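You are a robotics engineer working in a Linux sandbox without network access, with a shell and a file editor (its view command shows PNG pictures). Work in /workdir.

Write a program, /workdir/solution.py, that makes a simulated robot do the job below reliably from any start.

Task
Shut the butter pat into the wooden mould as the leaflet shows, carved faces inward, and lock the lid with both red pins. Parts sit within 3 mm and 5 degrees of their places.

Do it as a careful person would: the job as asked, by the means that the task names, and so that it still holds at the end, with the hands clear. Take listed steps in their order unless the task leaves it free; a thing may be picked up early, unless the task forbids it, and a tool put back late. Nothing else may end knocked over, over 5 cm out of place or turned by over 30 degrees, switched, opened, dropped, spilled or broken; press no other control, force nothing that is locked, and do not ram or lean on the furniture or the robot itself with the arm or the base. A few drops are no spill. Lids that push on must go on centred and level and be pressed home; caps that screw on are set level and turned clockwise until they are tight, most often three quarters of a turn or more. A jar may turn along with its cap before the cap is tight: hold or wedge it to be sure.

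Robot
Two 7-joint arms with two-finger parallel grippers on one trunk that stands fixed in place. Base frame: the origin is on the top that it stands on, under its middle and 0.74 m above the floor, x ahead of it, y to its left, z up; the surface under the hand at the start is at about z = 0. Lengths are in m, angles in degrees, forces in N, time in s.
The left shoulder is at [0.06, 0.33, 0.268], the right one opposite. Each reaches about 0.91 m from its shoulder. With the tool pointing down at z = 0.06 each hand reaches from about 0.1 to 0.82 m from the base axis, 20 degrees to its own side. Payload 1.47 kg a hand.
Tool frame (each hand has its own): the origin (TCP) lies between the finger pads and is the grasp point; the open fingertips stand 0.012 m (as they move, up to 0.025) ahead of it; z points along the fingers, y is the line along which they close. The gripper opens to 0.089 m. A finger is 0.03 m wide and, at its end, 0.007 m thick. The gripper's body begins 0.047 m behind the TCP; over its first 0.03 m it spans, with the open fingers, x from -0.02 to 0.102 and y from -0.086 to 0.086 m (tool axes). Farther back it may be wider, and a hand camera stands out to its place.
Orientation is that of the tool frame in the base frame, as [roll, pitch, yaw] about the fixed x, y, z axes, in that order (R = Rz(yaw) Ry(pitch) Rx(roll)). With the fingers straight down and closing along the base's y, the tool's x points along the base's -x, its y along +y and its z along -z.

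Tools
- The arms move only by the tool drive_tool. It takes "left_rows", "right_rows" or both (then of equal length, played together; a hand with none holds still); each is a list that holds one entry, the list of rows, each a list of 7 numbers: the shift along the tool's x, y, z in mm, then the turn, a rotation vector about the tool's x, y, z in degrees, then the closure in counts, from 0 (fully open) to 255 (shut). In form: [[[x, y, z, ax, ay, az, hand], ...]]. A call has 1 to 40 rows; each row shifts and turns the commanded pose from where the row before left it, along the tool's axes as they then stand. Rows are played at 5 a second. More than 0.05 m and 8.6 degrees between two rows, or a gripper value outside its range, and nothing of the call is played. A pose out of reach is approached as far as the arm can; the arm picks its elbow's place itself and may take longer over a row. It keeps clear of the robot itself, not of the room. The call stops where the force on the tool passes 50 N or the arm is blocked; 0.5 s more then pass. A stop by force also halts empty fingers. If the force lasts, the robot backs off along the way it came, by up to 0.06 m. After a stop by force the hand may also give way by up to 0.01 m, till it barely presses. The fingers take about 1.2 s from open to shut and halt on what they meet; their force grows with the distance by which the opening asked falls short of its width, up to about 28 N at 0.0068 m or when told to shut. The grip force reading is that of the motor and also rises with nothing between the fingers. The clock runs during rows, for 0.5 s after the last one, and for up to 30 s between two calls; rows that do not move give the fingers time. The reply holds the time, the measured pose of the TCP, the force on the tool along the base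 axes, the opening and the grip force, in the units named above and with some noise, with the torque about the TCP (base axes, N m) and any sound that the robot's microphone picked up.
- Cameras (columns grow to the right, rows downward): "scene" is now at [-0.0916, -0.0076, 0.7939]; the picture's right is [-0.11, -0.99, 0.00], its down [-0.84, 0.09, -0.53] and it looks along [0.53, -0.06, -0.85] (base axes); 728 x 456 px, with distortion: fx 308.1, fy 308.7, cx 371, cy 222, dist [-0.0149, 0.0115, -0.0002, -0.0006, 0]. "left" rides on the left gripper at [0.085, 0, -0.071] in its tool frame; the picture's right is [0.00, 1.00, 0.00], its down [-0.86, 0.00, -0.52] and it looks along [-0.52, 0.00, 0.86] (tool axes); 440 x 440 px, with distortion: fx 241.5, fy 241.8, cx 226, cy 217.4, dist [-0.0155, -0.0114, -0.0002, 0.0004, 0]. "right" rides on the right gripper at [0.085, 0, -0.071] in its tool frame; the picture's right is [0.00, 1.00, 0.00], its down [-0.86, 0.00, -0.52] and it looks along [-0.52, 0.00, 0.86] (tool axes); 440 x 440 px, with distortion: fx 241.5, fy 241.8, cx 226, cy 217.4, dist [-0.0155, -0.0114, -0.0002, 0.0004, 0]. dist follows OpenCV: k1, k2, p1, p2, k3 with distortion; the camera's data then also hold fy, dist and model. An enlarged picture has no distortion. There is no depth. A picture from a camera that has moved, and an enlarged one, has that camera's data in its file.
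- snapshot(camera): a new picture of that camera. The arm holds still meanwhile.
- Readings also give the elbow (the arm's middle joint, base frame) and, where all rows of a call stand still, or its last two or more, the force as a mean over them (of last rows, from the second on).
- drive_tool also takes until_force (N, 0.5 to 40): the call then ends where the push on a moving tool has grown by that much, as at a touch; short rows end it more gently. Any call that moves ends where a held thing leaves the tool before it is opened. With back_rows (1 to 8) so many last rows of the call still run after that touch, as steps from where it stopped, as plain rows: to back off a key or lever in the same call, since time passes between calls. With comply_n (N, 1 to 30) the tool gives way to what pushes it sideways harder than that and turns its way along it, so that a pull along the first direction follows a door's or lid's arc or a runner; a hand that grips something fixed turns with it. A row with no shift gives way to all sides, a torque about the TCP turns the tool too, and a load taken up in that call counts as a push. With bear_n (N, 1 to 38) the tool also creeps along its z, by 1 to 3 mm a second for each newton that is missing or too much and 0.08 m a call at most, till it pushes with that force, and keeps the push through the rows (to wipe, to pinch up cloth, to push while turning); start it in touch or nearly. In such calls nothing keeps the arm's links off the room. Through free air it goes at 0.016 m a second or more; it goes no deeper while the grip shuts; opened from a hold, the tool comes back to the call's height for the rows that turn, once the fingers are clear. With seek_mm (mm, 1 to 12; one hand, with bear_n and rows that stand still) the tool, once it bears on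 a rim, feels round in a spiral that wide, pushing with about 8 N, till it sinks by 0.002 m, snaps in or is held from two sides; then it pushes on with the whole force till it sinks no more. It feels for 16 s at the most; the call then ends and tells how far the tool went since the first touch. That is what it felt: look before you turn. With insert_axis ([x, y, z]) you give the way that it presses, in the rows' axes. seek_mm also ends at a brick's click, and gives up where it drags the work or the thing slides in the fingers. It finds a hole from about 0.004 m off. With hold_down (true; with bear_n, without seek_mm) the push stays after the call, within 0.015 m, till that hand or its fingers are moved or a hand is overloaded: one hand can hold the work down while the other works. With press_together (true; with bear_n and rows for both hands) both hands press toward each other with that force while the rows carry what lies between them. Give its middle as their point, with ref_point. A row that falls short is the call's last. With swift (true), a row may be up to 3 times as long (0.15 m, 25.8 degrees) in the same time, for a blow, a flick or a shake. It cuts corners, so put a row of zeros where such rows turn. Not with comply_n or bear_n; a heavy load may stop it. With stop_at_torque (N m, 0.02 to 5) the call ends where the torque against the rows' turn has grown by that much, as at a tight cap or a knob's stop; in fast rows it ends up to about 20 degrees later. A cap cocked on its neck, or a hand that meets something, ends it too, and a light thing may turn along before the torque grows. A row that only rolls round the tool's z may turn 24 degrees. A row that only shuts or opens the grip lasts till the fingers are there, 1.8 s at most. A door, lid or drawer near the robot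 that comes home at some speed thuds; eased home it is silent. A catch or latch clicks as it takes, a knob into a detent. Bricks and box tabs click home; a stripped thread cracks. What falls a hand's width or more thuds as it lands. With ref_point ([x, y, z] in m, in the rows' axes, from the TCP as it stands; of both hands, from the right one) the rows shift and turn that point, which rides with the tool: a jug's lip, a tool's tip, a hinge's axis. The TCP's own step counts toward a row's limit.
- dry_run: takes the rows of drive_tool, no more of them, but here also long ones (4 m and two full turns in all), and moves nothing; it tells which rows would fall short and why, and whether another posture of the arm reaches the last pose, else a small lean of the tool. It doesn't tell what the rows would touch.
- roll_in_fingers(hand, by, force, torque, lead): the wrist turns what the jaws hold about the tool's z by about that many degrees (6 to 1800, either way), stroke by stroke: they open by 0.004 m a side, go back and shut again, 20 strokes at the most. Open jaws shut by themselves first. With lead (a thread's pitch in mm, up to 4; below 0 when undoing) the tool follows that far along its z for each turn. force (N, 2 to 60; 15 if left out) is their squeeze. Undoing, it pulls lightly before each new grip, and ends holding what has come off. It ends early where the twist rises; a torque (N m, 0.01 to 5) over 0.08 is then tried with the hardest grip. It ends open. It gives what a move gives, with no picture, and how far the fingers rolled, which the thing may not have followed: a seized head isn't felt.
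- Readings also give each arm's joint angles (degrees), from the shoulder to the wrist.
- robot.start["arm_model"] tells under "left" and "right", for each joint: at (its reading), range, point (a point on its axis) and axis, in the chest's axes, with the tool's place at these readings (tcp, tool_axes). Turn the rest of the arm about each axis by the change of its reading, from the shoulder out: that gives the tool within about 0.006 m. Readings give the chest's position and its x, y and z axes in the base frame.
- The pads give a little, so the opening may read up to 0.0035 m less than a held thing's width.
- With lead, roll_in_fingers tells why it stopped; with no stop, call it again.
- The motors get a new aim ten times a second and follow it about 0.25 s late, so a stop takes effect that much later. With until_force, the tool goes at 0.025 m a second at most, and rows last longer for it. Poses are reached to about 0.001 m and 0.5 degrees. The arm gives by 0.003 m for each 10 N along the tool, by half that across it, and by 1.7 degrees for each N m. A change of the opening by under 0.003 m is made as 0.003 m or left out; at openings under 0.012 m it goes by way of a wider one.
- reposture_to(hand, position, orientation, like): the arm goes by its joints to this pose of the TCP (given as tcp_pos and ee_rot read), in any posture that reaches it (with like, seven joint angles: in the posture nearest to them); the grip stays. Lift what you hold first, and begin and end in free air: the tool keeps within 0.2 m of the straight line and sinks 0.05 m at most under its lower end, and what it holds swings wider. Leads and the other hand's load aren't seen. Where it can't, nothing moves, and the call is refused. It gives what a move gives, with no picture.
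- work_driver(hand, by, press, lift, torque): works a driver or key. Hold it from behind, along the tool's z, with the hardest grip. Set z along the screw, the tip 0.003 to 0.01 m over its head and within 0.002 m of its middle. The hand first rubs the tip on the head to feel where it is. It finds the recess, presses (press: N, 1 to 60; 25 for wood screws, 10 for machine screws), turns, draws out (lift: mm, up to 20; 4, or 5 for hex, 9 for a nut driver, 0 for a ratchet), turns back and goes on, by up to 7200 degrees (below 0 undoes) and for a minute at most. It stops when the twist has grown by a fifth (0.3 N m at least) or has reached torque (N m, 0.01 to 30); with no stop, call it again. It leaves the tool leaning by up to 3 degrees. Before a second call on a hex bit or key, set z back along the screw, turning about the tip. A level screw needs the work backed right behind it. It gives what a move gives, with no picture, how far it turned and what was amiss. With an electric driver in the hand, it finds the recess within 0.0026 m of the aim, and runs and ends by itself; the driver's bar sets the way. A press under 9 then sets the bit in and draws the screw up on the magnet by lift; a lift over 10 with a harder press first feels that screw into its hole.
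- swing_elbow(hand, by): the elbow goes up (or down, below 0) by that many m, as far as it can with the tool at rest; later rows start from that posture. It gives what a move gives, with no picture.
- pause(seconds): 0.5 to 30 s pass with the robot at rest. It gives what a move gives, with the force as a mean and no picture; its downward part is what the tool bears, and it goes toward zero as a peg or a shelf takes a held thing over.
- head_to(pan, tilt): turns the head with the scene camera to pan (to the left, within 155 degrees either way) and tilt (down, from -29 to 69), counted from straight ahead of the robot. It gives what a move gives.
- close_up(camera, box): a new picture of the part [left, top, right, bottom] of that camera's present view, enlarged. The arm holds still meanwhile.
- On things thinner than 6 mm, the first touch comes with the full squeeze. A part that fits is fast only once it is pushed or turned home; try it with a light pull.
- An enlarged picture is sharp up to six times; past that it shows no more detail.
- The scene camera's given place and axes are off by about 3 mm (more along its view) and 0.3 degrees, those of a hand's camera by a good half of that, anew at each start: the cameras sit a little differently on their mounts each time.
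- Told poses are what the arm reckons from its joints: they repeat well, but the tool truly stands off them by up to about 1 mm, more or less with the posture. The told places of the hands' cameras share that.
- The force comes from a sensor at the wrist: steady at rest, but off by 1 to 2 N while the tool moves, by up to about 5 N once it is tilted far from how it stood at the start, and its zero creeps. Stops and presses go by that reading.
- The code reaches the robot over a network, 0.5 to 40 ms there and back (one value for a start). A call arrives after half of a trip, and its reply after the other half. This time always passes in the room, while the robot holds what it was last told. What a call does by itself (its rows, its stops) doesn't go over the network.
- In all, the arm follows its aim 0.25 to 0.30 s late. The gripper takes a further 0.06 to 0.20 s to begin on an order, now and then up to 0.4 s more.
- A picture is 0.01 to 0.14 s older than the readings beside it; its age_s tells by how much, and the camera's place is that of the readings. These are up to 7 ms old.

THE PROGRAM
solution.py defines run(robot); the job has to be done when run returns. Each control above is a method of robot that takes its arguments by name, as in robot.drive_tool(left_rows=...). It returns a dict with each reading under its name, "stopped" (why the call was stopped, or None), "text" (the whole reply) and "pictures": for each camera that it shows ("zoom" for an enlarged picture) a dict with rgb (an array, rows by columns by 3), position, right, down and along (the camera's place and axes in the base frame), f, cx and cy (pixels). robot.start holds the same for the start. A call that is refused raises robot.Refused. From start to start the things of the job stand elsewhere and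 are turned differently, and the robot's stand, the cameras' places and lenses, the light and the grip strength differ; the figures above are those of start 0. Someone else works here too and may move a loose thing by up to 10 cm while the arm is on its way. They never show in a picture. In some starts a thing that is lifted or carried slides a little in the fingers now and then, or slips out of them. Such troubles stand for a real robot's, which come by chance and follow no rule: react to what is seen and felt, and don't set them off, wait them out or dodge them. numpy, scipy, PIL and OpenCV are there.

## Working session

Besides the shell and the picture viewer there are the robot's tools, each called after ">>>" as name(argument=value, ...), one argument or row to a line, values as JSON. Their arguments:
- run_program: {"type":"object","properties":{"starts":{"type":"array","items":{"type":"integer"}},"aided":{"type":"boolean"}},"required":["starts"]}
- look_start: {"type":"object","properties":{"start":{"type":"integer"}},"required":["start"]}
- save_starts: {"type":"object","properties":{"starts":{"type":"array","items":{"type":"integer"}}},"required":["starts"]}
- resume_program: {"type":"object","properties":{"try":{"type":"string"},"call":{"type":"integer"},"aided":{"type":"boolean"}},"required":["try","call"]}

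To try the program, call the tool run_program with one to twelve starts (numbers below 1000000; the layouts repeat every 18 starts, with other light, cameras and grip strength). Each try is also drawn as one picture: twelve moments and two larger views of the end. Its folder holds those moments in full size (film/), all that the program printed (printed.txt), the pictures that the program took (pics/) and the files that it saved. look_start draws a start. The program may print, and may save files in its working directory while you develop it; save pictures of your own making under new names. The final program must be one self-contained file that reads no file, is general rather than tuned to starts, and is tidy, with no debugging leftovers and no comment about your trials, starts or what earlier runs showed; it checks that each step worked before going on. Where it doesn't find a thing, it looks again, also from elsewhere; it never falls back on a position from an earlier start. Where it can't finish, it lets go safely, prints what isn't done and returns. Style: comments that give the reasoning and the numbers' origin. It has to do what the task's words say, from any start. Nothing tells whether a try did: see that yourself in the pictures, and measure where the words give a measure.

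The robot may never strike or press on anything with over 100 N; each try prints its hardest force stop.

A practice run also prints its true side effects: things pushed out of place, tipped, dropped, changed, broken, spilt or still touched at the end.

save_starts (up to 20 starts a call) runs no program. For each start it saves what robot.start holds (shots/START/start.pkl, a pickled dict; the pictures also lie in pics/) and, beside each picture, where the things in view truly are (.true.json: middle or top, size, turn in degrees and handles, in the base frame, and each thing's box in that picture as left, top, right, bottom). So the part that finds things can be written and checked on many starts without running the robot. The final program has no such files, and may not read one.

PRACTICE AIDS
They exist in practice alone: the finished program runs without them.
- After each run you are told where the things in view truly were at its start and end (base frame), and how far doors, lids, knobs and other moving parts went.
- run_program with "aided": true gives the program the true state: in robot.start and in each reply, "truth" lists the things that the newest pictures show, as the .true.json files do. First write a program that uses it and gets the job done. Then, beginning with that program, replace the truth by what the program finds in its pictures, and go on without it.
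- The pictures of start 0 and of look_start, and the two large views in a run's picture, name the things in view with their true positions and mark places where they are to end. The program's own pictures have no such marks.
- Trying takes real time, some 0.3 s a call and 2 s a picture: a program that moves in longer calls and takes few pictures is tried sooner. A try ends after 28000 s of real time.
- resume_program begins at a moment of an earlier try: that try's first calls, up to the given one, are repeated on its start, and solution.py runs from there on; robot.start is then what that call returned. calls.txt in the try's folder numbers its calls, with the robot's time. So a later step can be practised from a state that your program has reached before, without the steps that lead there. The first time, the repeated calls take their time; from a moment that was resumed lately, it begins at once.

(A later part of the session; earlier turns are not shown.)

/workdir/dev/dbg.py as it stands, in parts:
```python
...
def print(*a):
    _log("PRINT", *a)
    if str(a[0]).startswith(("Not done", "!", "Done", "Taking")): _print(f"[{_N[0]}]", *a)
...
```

>>> run_program(
  starts=[134,135,136,137,138,139,140,141,142,143,144,145],
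)

```text
start 134: the program ran to its end; ended at 604 s after 516 calls; force stops 0; side effects: none; picture: runs/027_start134/film.png
truly, at the start (base frame, m): butter mould base middle [0.418, -0.075, 0.058], turned 106.0 degrees; tall carved side middle [0.168, 0.064, 0.044], turned 1.0 degrees; low carved side middle [0.169, 0.004, 0.04], turned 1.0 degrees; tall carved side middle [0.17, -0.056, 0.044], turned 1.0 degrees; low carved side middle [0.171, -0.116, 0.04], turned 1.0 degrees; butter pat middle [0.689, -0.285, 0.023], turned 91.0 degrees; mould lid middle [0.655, 0.011, 0.035], turned -112.0 degrees; locking pin middle [0.774, -0.093, 0.027], turned 1.0 degrees; locking pin middle [0.839, -0.092, 0.027], turned 1.0 degrees; slotted rack middle [0.17, -0.026, 0.011], turned 1.0 degrees
truly, at the end (base frame, m): butter mould base middle [0.419, -0.075, 0.058], turned 106.0 degrees; tall carved side middle [0.38, -0.086, 0.044], turned 107.0 degrees; low carved side middle [0.407, -0.036, 0.048], turned 16.0 degrees; tall carved side middle [0.457, -0.064, 0.044], turned -73.0 degrees; low carved side middle [0.43, -0.113, 0.048], turned -164.0 degrees; mould lid middle [0.419, -0.075, 0.093], turned -74.0 degrees; locking pin middle [0.396, -0.001, 0.095], turned -73.0 degrees; locking pin middle [0.44, -0.149, 0.095], turned -75.0 degrees; thermos pump button middle [0.48, 0.71, 0.304], slid to -0.0 (shut 0.0, open 0.026); pump thermos lid middle [0.48, 0.709, 0.275], turned to 0.0 degrees (shut 0.0, open 100.0); pump thermos middle [0.48, 0.709, 0.135], turned 0.0 degrees; dinner plate middle [0.22, 0.63, 0.021], turned -90.0 degrees
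truly, parts that move: pump thermos lid turns from 0 (shut) to 100 (open) degrees: 0 at the start, 0 to 0 on the way, 0 at the end; thermos pump button slides from 0 (shut) to 26 (open) mm: -0 at the start, -0 to -0 on the way, -0 at the end
Done: the mould is shut and locked.

start 135: the program ran to its end; ended at 592 s after 493 calls; force stops 0; side effects: none; picture: runs/027_start135/film.png
truly, at the start (base frame, m): butter mould base middle [0.243, 0.094, 0.058], turned -162.0 degrees; tall carved side middle [0.406, 0.337, 0.044], turned -109.0 degrees; low carved side middle [0.349, 0.356, 0.04], turned -109.0 degrees; tall carved side middle [0.292, 0.375, 0.044], turned -109.0 degrees; low carved side middle [0.235, 0.394, 0.04], turned -109.0 degrees; butter pat middle [0.118, -0.119, 0.023], turned -36.0 degrees; mould lid middle [0.39, -0.301, 0.035], turned -113.0 degrees; locking pin middle [0.26, -0.21, 0.027], turned -90.0 degrees; locking pin middle [0.26, -0.275, 0.027], turned -90.0 degrees; butter mould leaflet middle [0.603, -0.255, 0.133], turned -85.0 degrees; slotted rack middle [0.321, 0.366, 0.011], turned -109.0 degrees; butter board middle [0.325, -0.19, 0.013], turned -90.0 degrees
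truly, at the end (base frame, m): butter mould base middle [0.243, 0.094, 0.058], turned -162.0 degrees; tall carved side middle [0.255, 0.056, 0.044], turned -163.0 degrees; low carved side middle [0.204, 0.082, 0.048], turned 108.0 degrees; tall carved side middle [0.23, 0.132, 0.044], turned 18.0 degrees; low carved side middle [0.28, 0.106, 0.048], turned -72.0 degrees; mould lid middle [0.243, 0.093, 0.093], turned -162.0 degrees; locking pin middle [0.316, 0.116, 0.095], turned 17.0 degrees; locking pin middle [0.168, 0.069, 0.095], turned -162.0 degrees
Done: the mould is shut and locked.

start 136: the program ran to its end; ended at 557 s after 487 calls; force stops 0; side effects: none; picture: runs/027_start136/film.png
truly, at the start (base frame, m): butter mould base middle [0.281, 0.127, 0.058], turned 0.0 degrees; tall carved side middle [0.408, 0.405, 0.044], turned -78.0 degrees; low carved side middle [0.349, 0.392, 0.04], turned -78.0 degrees; tall carved side middle [0.291, 0.379, 0.044], turned -78.0 degrees; low carved side middle [0.232, 0.366, 0.04], turned -78.0 degrees; butter pat middle [0.077, -0.119, 0.023], turned -140.0 degrees; mould lid middle [0.38, -0.261, 0.035], turned -83.0 degrees; locking pin middle [0.26, -0.21, 0.027], turned -90.0 degrees; locking pin middle [0.26, -0.275, 0.027], turned -90.0 degrees; slotted rack middle [0.32, 0.386, 0.011], turned -78.0 degrees; butter mould leaflet middle [0.573, -0.252, 0.133], turned -91.0 degrees; butter board middle [0.325, -0.19, 0.013], turned -90.0 degrees
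truly, at the end (base frame, m): butter mould base middle [0.281, 0.128, 0.058], turned 0.0 degrees; tall carved side middle [0.281, 0.088, 0.044], turned 179.0 degrees; low carved side middle [0.24, 0.128, 0.048], turned 90.0 degrees; tall carved side middle [0.281, 0.168, 0.044], turned -1.0 degrees; low carved side middle [0.321, 0.127, 0.048], turned -90.0 degrees; mould lid middle [0.281, 0.127, 0.093], turned 180.0 degrees; locking pin middle [0.359, 0.127, 0.095], turned -1.0 degrees; locking pin middle [0.202, 0.128, 0.095], turned 0.0 degrees
Done: the mould is shut and locked.

start 137: the program ran to its end; ended at 841 s after 622 calls; force stops 0; side effects: none; picture: runs/027_start137/film.png
truly, at the start (base frame, m): butter mould base middle [0.456, -0.097, 0.058], turned -101.0 degrees; tall carved side middle [0.212, 0.068, 0.044], turned -3.0 degrees; low carved side middle [0.209, 0.008, 0.04], turned -3.0 degrees; tall carved side middle [0.205, -0.052, 0.044], turned -3.0 degrees; low carved side middle [0.202, -0.111, 0.04], turned -3.0 degrees; butter pat middle [0.718, -0.207, 0.023], turned -177.0 degrees; mould lid middle [0.679, 0.079, 0.035], turned 175.0 degrees; locking pin middle [0.76, -0.09, 0.027], turned 0.0 degrees; locking pin middle [0.825, -0.09, 0.027], turned 0.0 degrees; slotted rack middle [0.207, -0.022, 0.011], turned -3.0 degrees
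truly, at the end (base frame, m): butter mould base middle [0.456, -0.097, 0.058], turned -102.0 degrees; tall carved side middle [0.495, -0.105, 0.044], turned -101.0 degrees; low carved side middle [0.464, -0.058, 0.048], turned -11.0 degrees; tall carved side middle [0.417, -0.089, 0.044], turned 79.0 degrees; low carved side middle [0.448, -0.137, 0.048], turned 168.0 degrees; mould lid middle [0.456, -0.097, 0.093], turned -101.0 degrees; locking pin middle [0.441, -0.174, 0.095], turned 80.0 degrees; locking pin middle [0.472, -0.02, 0.095], turned 78.0 degrees; thermos pump button middle [0.48, 0.71, 0.304], slid to -0.0 (shut 0.0, open 0.026); pump thermos lid middle [0.48, 0.709, 0.275], turned to 0.0 degrees (shut 0.0, open 100.0); pump thermos middle [0.48, 0.709, 0.135], turned 0.0 degrees; dinner plate middle [0.22, 0.63, 0.021], turned -90.0 degrees
truly, parts that move: pump thermos lid turns from 0 (shut) to 100 (open) degrees: 0 at the start, 0 to 0 on the way, 0 at the end; thermos pump button slides from 0 (shut) to 26 (open) mm: -0 at the start, -0 to -0 on the way, -0 at the end
Taking stock again, as the pin has slid too far in the fingers.
Done: the mould is shut and locked.

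start 138: the program ran to its end; ended at 710 s after 558 calls; force stops 0; side effects: none; picture: runs/027_start138/film.png
truly, at the start (base frame, m): butter mould base middle [0.215, 0.111, 0.058], turned 11.0 degrees; tall carved side middle [0.357, 0.4, 0.044], turned -74.0 degrees; low carved side middle [0.3, 0.384, 0.04], turned -74.0 degrees; tall carved side middle [0.242, 0.368, 0.044], turned -74.0 degrees; low carved side middle [0.184, 0.351, 0.04], turned -74.0 degrees; butter pat middle [0.128, -0.166, 0.029], turned 149.0 degrees; mould lid middle [0.341, -0.338, 0.035], turned 88.0 degrees; locking pin middle [0.21, -0.26, 0.027], turned -90.0 degrees; locking pin middle [0.21, -0.325, 0.027], turned -90.0 degrees; butter mould leaflet middle [0.567, -0.28, 0.133], turned -87.0 degrees; slotted rack middle [0.271, 0.376, 0.011], turned -74.0 degrees; butter board middle [0.275, -0.24, 0.013], turned -90.0 degrees
truly, at the end (base frame, m): butter mould base middle [0.215, 0.111, 0.058], turned 11.0 degrees; tall carved side middle [0.222, 0.072, 0.044], turned -169.0 degrees; low carved side middle [0.254, 0.119, 0.048], turned -79.0 degrees; tall carved side middle [0.207, 0.15, 0.044], turned 11.0 degrees; low carved side middle [0.175, 0.103, 0.048], turned 101.0 degrees; mould lid middle [0.214, 0.111, 0.093], turned 11.0 degrees; locking pin middle [0.291, 0.126, 0.095], turned 11.0 degrees; locking pin middle [0.137, 0.096, 0.095], turned -169.0 degrees
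Taking stock again, as the pin has slid too far in the fingers.
Done: the mould is shut and locked.

start 139: the program ran to its end; ended at 639 s after 529 calls; force stops 0; side effects: none; picture: runs/027_start139/film.png
truly, at the start (base frame, m): butter mould base middle [0.325, -0.252, 0.058], turned -35.0 degrees; tall carved side middle [0.414, 0.136, 0.044], turned -80.0 degrees; low carved side middle [0.355, 0.126, 0.04], turned -80.0 degrees; tall carved side middle [0.296, 0.115, 0.044], turned -80.0 degrees; low carved side middle [0.237, 0.105, 0.04], turned -80.0 degrees; butter pat middle [0.19, -0.505, 0.033], turned -153.0 degrees; mould lid middle [0.373, -0.526, 0.035], turned -80.0 degrees; locking pin middle [0.253, -0.567, 0.027], turned -80.0 degrees; locking pin middle [0.264, -0.631, 0.027], turned -80.0 degrees; slotted rack middle [0.326, 0.121, 0.011], turned -80.0 degrees
truly, at the end (base frame, m): butter mould base middle [0.325, -0.252, 0.058], turned -35.0 degrees; tall carved side middle [0.348, -0.219, 0.044], turned -35.0 degrees; low carved side middle [0.292, -0.229, 0.048], turned 55.0 degrees; tall carved side middle [0.302, -0.285, 0.044], turned 145.0 degrees; low carved side middle [0.358, -0.275, 0.048], turned -125.0 degrees; butter pat middle [0.325, -0.252, 0.041], turned -25.0 degrees; mould lid middle [0.325, -0.253, 0.093], turned -35.0 degrees; locking pin middle [0.26, -0.208, 0.095], turned -35.0 degrees; locking pin middle [0.389, -0.297, 0.095], turned -34.0 degrees
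Taking stock again, as the right hand was stopped: stopped in row 4 (right hand): the held thing left the tool; the commanded pose is now the measured one.
Done: the mould is shut and locked.

start 140: the program ran to its end; ended at 1391 s after 839 calls; force stops 0; side effects: none; picture: runs/027_start140/film.png
truly, at the start (base frame, m): butter mould base middle [0.414, -0.116, 0.058], turned 120.0 degrees; tall carved side middle [0.183, 0.061, 0.044], turned -4.0 degrees; low carved side middle [0.179, 0.001, 0.04], turned -4.0 degrees; tall carved side middle [0.175, -0.058, 0.044], turned -4.0 degrees; low carved side middle [0.171, -0.118, 0.04], turned -4.0 degrees; butter pat middle [0.716, -0.273, 0.023], turned 78.0 degrees; mould lid middle [0.659, 0.018, 0.035], turned -1.0 degrees; locking pin middle [0.76, -0.09, 0.027], turned 0.0 degrees; locking pin middle [0.825, -0.09, 0.027], turned 0.0 degrees; butter mould leaflet middle [0.77, 0.226, 0.133], turned -2.0 degrees; slotted rack middle [0.177, -0.028, 0.011], turned -4.0 degrees; butter board middle [0.74, -0.025, 0.013], turned 0.0 degrees
truly, at the end (base frame, m): butter mould base middle [0.414, -0.116, 0.058], turned 120.0 degrees; tall carved side middle [0.38, -0.136, 0.044], turned 119.0 degrees; low carved side middle [0.395, -0.081, 0.048], turned 30.0 degrees; tall carved side middle [0.449, -0.096, 0.044], turned -61.0 degrees; low carved side middle [0.434, -0.151, 0.048], turned -150.0 degrees; mould lid middle [0.414, -0.117, 0.093], turned -61.0 degrees; locking pin middle [0.377, -0.048, 0.095], turned -60.0 degrees; locking pin middle [0.453, -0.184, 0.095], turned 119.0 degrees; thermos pump button middle [0.48, 0.71, 0.304], slid to -0.0 (shut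 0.0, open 0.026); pump thermos lid middle [0.48, 0.709, 0.275], turned to 0.0 degrees (shut 0.0, open 100.0); pump thermos middle [0.48, 0.709, 0.135], turned 0.0 degrees; dinner plate middle [0.22, 0.63, 0.021], turned -90.0 degrees
truly, parts that move: thermos pump button slides from 0 (shut) to 26 (open) mm: -0 at the start, -0 to -0 on the way, -0 at the end; pump thermos lid turns from 0 (shut) to 100 (open) degrees: 0 at the start, 0 to 0 on the way, 0 at the end
Taking stock again, as the left hand was stopped: stopped in row 11 (left hand): the held thing left the tool; the commanded pose is now the measured one.
Taking stock again, as the low side has to be laid down in a better way.
Taking stock again, as the low side has slipped out.
Taking stock again, as the low side has to be laid down in a better way.
Taking stock again, as the pin has slid too far in the fingers.
Taking stock again, as the pin has to be laid down in a better way.
Done: the mould is shut and locked.

start 141: the program ran to its end; ended at 714 s after 562 calls; force stops 0; side effects: none; picture: runs/027_start141/film.png
truly, at the start (base frame, m): butter mould base middle [0.193, 0.116, 0.058], turned 123.0 degrees; tall carved side middle [0.416, 0.357, 0.044], turned -87.0 degrees; low carved side middle [0.356, 0.354, 0.04], turned -87.0 degrees; tall carved side middle [0.296, 0.351, 0.044], turned -87.0 degrees; low carved side middle [0.236, 0.347, 0.04], turned -87.0 degrees; butter pat middle [0.154, -0.198, 0.023], turned 1.0 degrees; mould lid middle [0.424, -0.242, 0.035], turned -82.0 degrees; locking pin middle [0.26, -0.21, 0.027], turned -90.0 degrees; locking pin middle [0.26, -0.275, 0.027], turned -90.0 degrees; slotted rack middle [0.326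, 0.352, 0.011], turned -87.0 degrees; butter board middle [0.325, -0.19, 0.013], turned -90.0 degrees; butter mould leaflet middle [0.609, -0.253, 0.133], turned -92.0 degrees
truly, at the end (base frame, m): butter mould base middle [0.192, 0.115, 0.058], turned 123.0 degrees; tall carved side middle [0.157, 0.094, 0.044], turned 123.0 degrees; low carved side middle [0.169, 0.149, 0.048], turned 33.0 degrees; tall carved side middle [0.225, 0.138, 0.044], turned -57.0 degrees; low carved side middle [0.213, 0.082, 0.048], turned -147.0 degrees; mould lid middle [0.192, 0.115, 0.093], turned -57.0 degrees; locking pin middle [0.149, 0.182, 0.095], turned 96.0 degrees; locking pin middle [0.233, 0.05, 0.095], turned -56.0 degrees
Taking stock again, as the left hand was stopped: stopped in row 13 (left hand): the held thing left the tool; the commanded pose is now the measured one.
Done: the mould is shut and locked.

start 142: the program ran to its end; ended at 814 s after 639 calls; force stops 0; side effects: none; picture: runs/027_start142/film.png
truly, at the start (base frame, m): butter mould base middle [0.293, 0.131, 0.058], turned -167.0 degrees; tall carved side middle [0.418, 0.385, 0.044], turned -83.0 degrees; low carved side middle [0.358, 0.378, 0.04], turned -83.0 degrees; tall carved side middle [0.299, 0.37, 0.044], turned -83.0 degrees; low carved side middle [0.239, 0.362, 0.04], turned -83.0 degrees; butter pat middle [0.203, -0.161, 0.033], turned -124.0 degrees; mould lid middle [0.359, -0.299, 0.035], turned -103.0 degrees; locking pin middle [0.242, -0.237, 0.027], turned -98.0 degrees; locking pin middle [0.233, -0.302, 0.027], turned -98.0 degrees; butter mould leaflet middle [0.63, -0.219, 0.133], turned -93.0 degrees; slotted rack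 middle [0.328, 0.374, 0.011], turned -83.0 degrees; butter board middle [0.309, -0.226, 0.013], turned -98.0 degrees
truly, at the end (base frame, m): butter mould base middle [0.293, 0.131, 0.058], turned -167.0 degrees; tall carved side middle [0.302, 0.092, 0.044], turned -168.0 degrees; low carved side middle [0.253, 0.123, 0.048], turned 103.0 degrees; tall carved side middle [0.284, 0.17, 0.044], turned 12.0 degrees; low carved side middle [0.332, 0.14, 0.048], turned -77.0 degrees; mould lid middle [0.294, 0.131, 0.093], turned -167.0 degrees; locking pin middle [0.218, 0.114, 0.095], turned -168.0 degrees; locking pin middle [0.369, 0.149, 0.095], turned 13.0 degrees
Taking stock again, as the pin has slid too far in the fingers.
Taking stock again, as the pin has slid too far in the fingers.
Done: the mould is shut and locked.

start 143: the program ran to its end; ended at 715 s after 528 calls; force stops 0; side effects: none; picture: runs/027_start143/film.png
truly, at the start (base frame, m): butter mould base middle [0.2, -0.105, 0.058], turned 109.0 degrees; tall carved side middle [0.365, 0.162, 0.044], turned -83.0 degrees; low carved side middle [0.305, 0.155, 0.04], turned -83.0 degrees; tall carved side middle [0.245, 0.148, 0.044], turned -83.0 degrees; low carved side middle [0.186, 0.141, 0.04], turned -83.0 degrees; butter pat middle [0.175, -0.409, 0.033], turned 7.0 degrees; mould lid middle [0.306, -0.343, 0.033], turned 78.0 degrees; locking pin middle [0.197, -0.487, 0.027], turned -95.0 degrees; locking pin middle [0.191, -0.551, 0.027], turned -95.0 degrees; slotted rack middle [0.275, 0.151, 0.011], turned -83.0 degrees
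truly, at the end (base frame, m): butter mould base middle [0.2, -0.105, 0.058], turned 109.0 degrees; tall carved side middle [0.237, -0.092, 0.044], turned -71.0 degrees; low carved side middle [0.213, -0.143, 0.048], turned -162.0 degrees; tall carved side middle [0.162, -0.118, 0.044], turned 109.0 degrees; low carved side middle [0.187, -0.067, 0.048], turned 19.0 degrees; butter pat middle [0.2, -0.104, 0.041], turned 11.0 degrees; mould lid middle [0.201, -0.105, 0.093], turned 109.0 degrees; locking pin middle [0.175, -0.031, 0.095], turned 108.0 degrees; locking pin middle [0.226, -0.179, 0.095], turned 109.0 degrees
truly, parts that move: pump thermos lid turns from 0 (shut) to 100 (open) degrees: 0 at the start, 0 to 0 on the way, 0 at the end
Taking stock again, as the low side has slipped out.
Done: the mould is shut and locked.

start 144: the program ran to its end; ended at 1066 s after 779 calls; force stops 0; side effects: none; picture: runs/027_start144/film.png
truly, at the start (base frame, m): butter mould base middle [0.451, -0.088, 0.058], turned 64.0 degrees; tall carved side middle [0.163, 0.06, 0.044], turned 6.0 degrees; low carved side middle [0.169, 0.001, 0.04], turned 6.0 degrees; tall carved side middle [0.175, -0.059, 0.044], turned 6.0 degrees; low carved side middle [0.181, -0.119, 0.04], turned 6.0 degrees; butter pat middle [0.741, -0.209, 0.023], turned 172.0 degrees; mould lid middle [0.704, 0.033, 0.035], turned -161.0 degrees; locking pin middle [0.76, -0.09, 0.027], turned 0.0 degrees; locking pin middle [0.825, -0.09, 0.027], turned 0.0 degrees; slotted rack middle [0.172, -0.029, 0.011], turned 6.0 degrees
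truly, at the end (base frame, m): butter mould base middle [0.451, -0.088, 0.058], turned 64.0 degrees; tall carved side middle [0.487, -0.105, 0.044], turned -116.0 degrees; low carved side middle [0.468, -0.051, 0.048], turned -26.0 degrees; tall carved side middle [0.415, -0.071, 0.044], turned 64.0 degrees; low carved side middle [0.433, -0.125, 0.048], turned 154.0 degrees; mould lid middle [0.45, -0.087, 0.093], turned -115.0 degrees; locking pin middle [0.418, -0.158, 0.095], turned 65.0 degrees; locking pin middle [0.485, -0.017, 0.095], turned 65.0 degrees; thermos pump button middle [0.48, 0.71, 0.304], slid to -0.0 (shut 0.0, open 0.026); pump thermos lid middle [0.48, 0.709, 0.275], turned to 0.0 degrees (shut 0.0, open 100.0); pump thermos middle [0.48, 0.709, 0.135], turned 0.0 degrees; dinner plate middle [0.22, 0.63, 0.021], turned -90.0 degrees
truly, parts that move: pump thermos lid turns from 0 (shut) to 100 (open) degrees: 0 at the start, 0 to 0 on the way, 0 at the end; thermos pump button slides from 0 (shut) to 26 (open) mm: -0 at the start, -0 to -0 on the way, -0 at the end
Taking stock again, as the pin has slid too far in the fingers.
Done: the mould is shut and locked.

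start 145: the program ran to its end; ended at 960 s after 666 calls; force stops 0; side effects: none; picture: runs/027_start145/film.png
truly, at the start (base frame, m): butter mould base middle [0.255, 0.103, 0.058], turned 31.0 degrees; tall carved side middle [0.361, 0.339, 0.044], turned -101.0 degrees; low carved side middle [0.302, 0.35, 0.04], turned -101.0 degrees; tall carved side middle [0.243, 0.362, 0.044], turned -101.0 degrees; butter pat middle [0.181, -0.175, 0.033], turned 62.0 degrees; mould lid middle [0.322, -0.288, 0.035], turned 81.0 degrees; locking pin middle [0.197, -0.251, 0.027], turned -88.0 degrees; locking pin middle [0.199, -0.316, 0.027], turned -88.0 degrees; butter mould leaflet middle [0.552, -0.258, 0.133], turned -91.0 degrees; slotted rack middle [0.273, 0.356, 0.011], turned -101.0 degrees; butter board middle [0.261, -0.229, 0.013], turned -88.0 degrees
truly, at the end (base frame, m): butter mould base middle [0.255, 0.104, 0.058], turned 31.0 degrees; tall carved side middle [0.276, 0.069, 0.044], turned -149.0 degrees; low carved side middle [0.289, 0.124, 0.048], turned -59.0 degrees; tall carved side middle [0.234, 0.138, 0.044], turned 31.0 degrees; low carved side middle [0.221, 0.083, 0.048], turned 121.0 degrees; mould lid middle [0.255, 0.103, 0.093], turned -149.0 degrees; locking pin middle [0.322, 0.142, 0.095], turned 30.0 degrees; locking pin middle [0.188, 0.064, 0.095], turned -149.0 degrees
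Taking stock again, as the pin has slid too far in the fingers.
Taking stock again, as no hand can take the pin.
Taking stock again, as no hand can take the pin.
Taking stock again, as no hand can take the pin.
Done: the mould is shut and locked.
```

```bash
cd /workdir && ls runs/027_start140 runs/027_start140/film | head -40 && cat > dev/v1.py <<'E'
import numpy as np
# base x,y,yaw ; sides (x,y,z,yaw) ; lid ; pins
D={
134:((.419,-.075,106),[(.38,-.086,.044,107),(.407,-.036,.048,16),(.457,-.064,.044,-73),(.43,-.113,.048,-164)],(.419,-.075,.093,-74),[(.396,-.001,.095),(.44,-.149,.095)]),
135:((.243,.094,-162),[(.255,.056,.044,-163),(.204,.082,.048,108),(.23,.132,.044,18),(.28,.106,.048,-72)],(.243,.093,.093,-162),[(.316,.116,.095),(.168,.069,.095)]),
136:((.281,.128,0),[(.281,.088,.044,179),(.24,.128,.048,90),(.281,.168,.044,-1),(.321,.127,.048,-90)],(.281,.127,.093,180),[(.359,.127,.095),(.202,.128,.095)]),
137:((.456,-.097,-102),[(.495,-.105,.044,-101),(.464,-.058,.048,-11),(.417,-.089,.044,79),(.448,-.137,.048,168)],(.456,-.097,.093,-101),[(.441,-.174,.095),(.472,-.02,.095)]),
138:((.215,.111,11),[(.222,.072,.044,-169),(.254,.119,.048,-79),(.207,.15,.044,11),(.175,.103,.048,101)],(.214,.111,.093,11),[(.291,.126,.095),(.137,.096,.095)]),
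139:((.325,-.252,-35),[(.348,-.219,.044,-35),(.292,-.229,.048,55),(.302,-.285,.044,145),(.358,-.275,.048,-125)],(.325,-.253,.093,-35),[(.26,-.208,.095),(.389,-.297,.095)]),
140:((.414,-.116,120),[(.38,-.136,.044,119),(.395,-.081,.048,30),(.449,-.096,.044,-61),(.434,-.151,.048,-150)],(.414,-.117,.093,-61),[(.377,-.048,.095),(.453,-.184,.095)]),
141:((.192,.115,123),[(.157,.094,.044,123),(.169,.149,.048,33),(.225,.138,.044,-57),(.213,.082,.048,-147)],(.192,.115,.093,-57),[(.149,.182,.095),(.233,.05,.095)]),
142:((.293,.131,-167),[(.302,.092,.044,-168),(.253,.123,.048,103),(.284,.17,.044,12),(.332,.14,.048,-77)],(.294,.131,.093,-167),[(.218,.114,.095),(.369,.149,.095)]),
143:((.2,-.105,109),[(.237,-.092,.044,-71),(.213,-.143,.048,-162),(.162,-.118,.044,109),(.187,-.067,.048,19)],(.201,-.105,.093,109),[(.175,-.031,.095),(.226,-.179,.095)]),
144:((.451,-.088,64),[(.487,-.105,.044,-116),(.468,-.051,.048,-26),(.415,-.071,.044,64),(.433,-.125,.048,154)],(.45,-.087,.093,-115),[(.418,-.158,.095),(.485,-.017,.095)]),
145:((.255,.104,31),[(.276,.069,.044,-149),(.289,.124,.048,-59),(.234,.138,.044,31),(.221,.083,.048,121)],(.255,.103,.093,-149),[(.322,.142,.095),(.188,.064,.095)]),
}
for s,(b,sides,lid,pins) in D.items():
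    c=np.array(b[:2]); a=np.radians(b[2]); ex=np.array([np.cos(a),np.sin(a)]); ey=np.array([-np.sin(a),np.cos(a)])
    es=[np.linalg.norm(np.array(x[:2])-c-.04*np.array([-np.sin(np.radians(x[3])),np.cos(np.radians(x[3]))]))*1e3 for x in sides]
    print(s,'sides',np.round(es,1),'lid',round(np.linalg.norm(np.array(lid[:2])-c)*1e3,1),'pins',[(round((np.array(p[:2])-c)@ex*1e3,1),round((np.array(p[:2])-c)@ey*1e3,1)) for p in pins])
E
python3 dev/v1.py | sed 's/np.float64//g'
```

```text
runs/027_start140:
calls.txt
film
film.png
pics
printed.txt
solution.py

runs/027_start140/film:
00_0s.png
01_49s.png
02_90s.png
03_149s.png
04_235s.png
05_348s.png
06_493s.png
07_702s.png
08_827s.png
09_1024s.png
10_1178s.png
11_1391s.png
134 sides [1.  1.1 0.7 0.5] lid 0.0 pins [((77.5), (1.7)), ((-76.9), (0.2))]
135 sides [0.4 1.  0.6 1.1] lid 1.0 pins [((-76.2), (1.6)), ((79.1), (0.6))]
136 sides [0.7 1.  0.7 1. ] lid 1.0 pins [((78.0), (-1.0)), ((-79.0), (0.0))]
137 sides [0.5 0.5 0.5 0.9] lid 0.0 pins [((78.4), (1.3)), ((-78.6), (-0.4))]
138 sides [0.7 0.5 0.5 0.8] lid 1.0 pins [((77.5), (0.2)), ((-79.4), (0.2))]
139 sides [0.2 0.2 0.2 0.2] lid 1.0 pins [((-78.5), (-1.2)), ((78.2), (-0.2))]
140 sides [1.2 1.1 0.6 0.4] lid 1.0 pins [((77.4), (-2.0)), ((-78.4), (0.2))]
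141 sides [1.7 1.3 1.3 1. ] lid 0.0 pins [((79.6), (-0.4)), ((-76.8), (1.0))]
142 sides [0.7 1.4 0.7 0. ] lid 1.0 pins [((76.9), (-0.3)), ((-78.1), (-0.4))]
143 sides [0.8 0.6 0.2 0.2] lid 1.0 pins [((78.1), (-0.5)), ((-78.4), (-0.5))]
144 sides [0.5 1.2 0.5 1.1] lid 1.4 pins [((-77.4), (-1.0)), ((78.7), (0.6))]
145 sides [0.8 0.7 0.5 0.5] lid 1.0 pins [((77.0), (-1.9)), ((-78.0), (0.2))]
```

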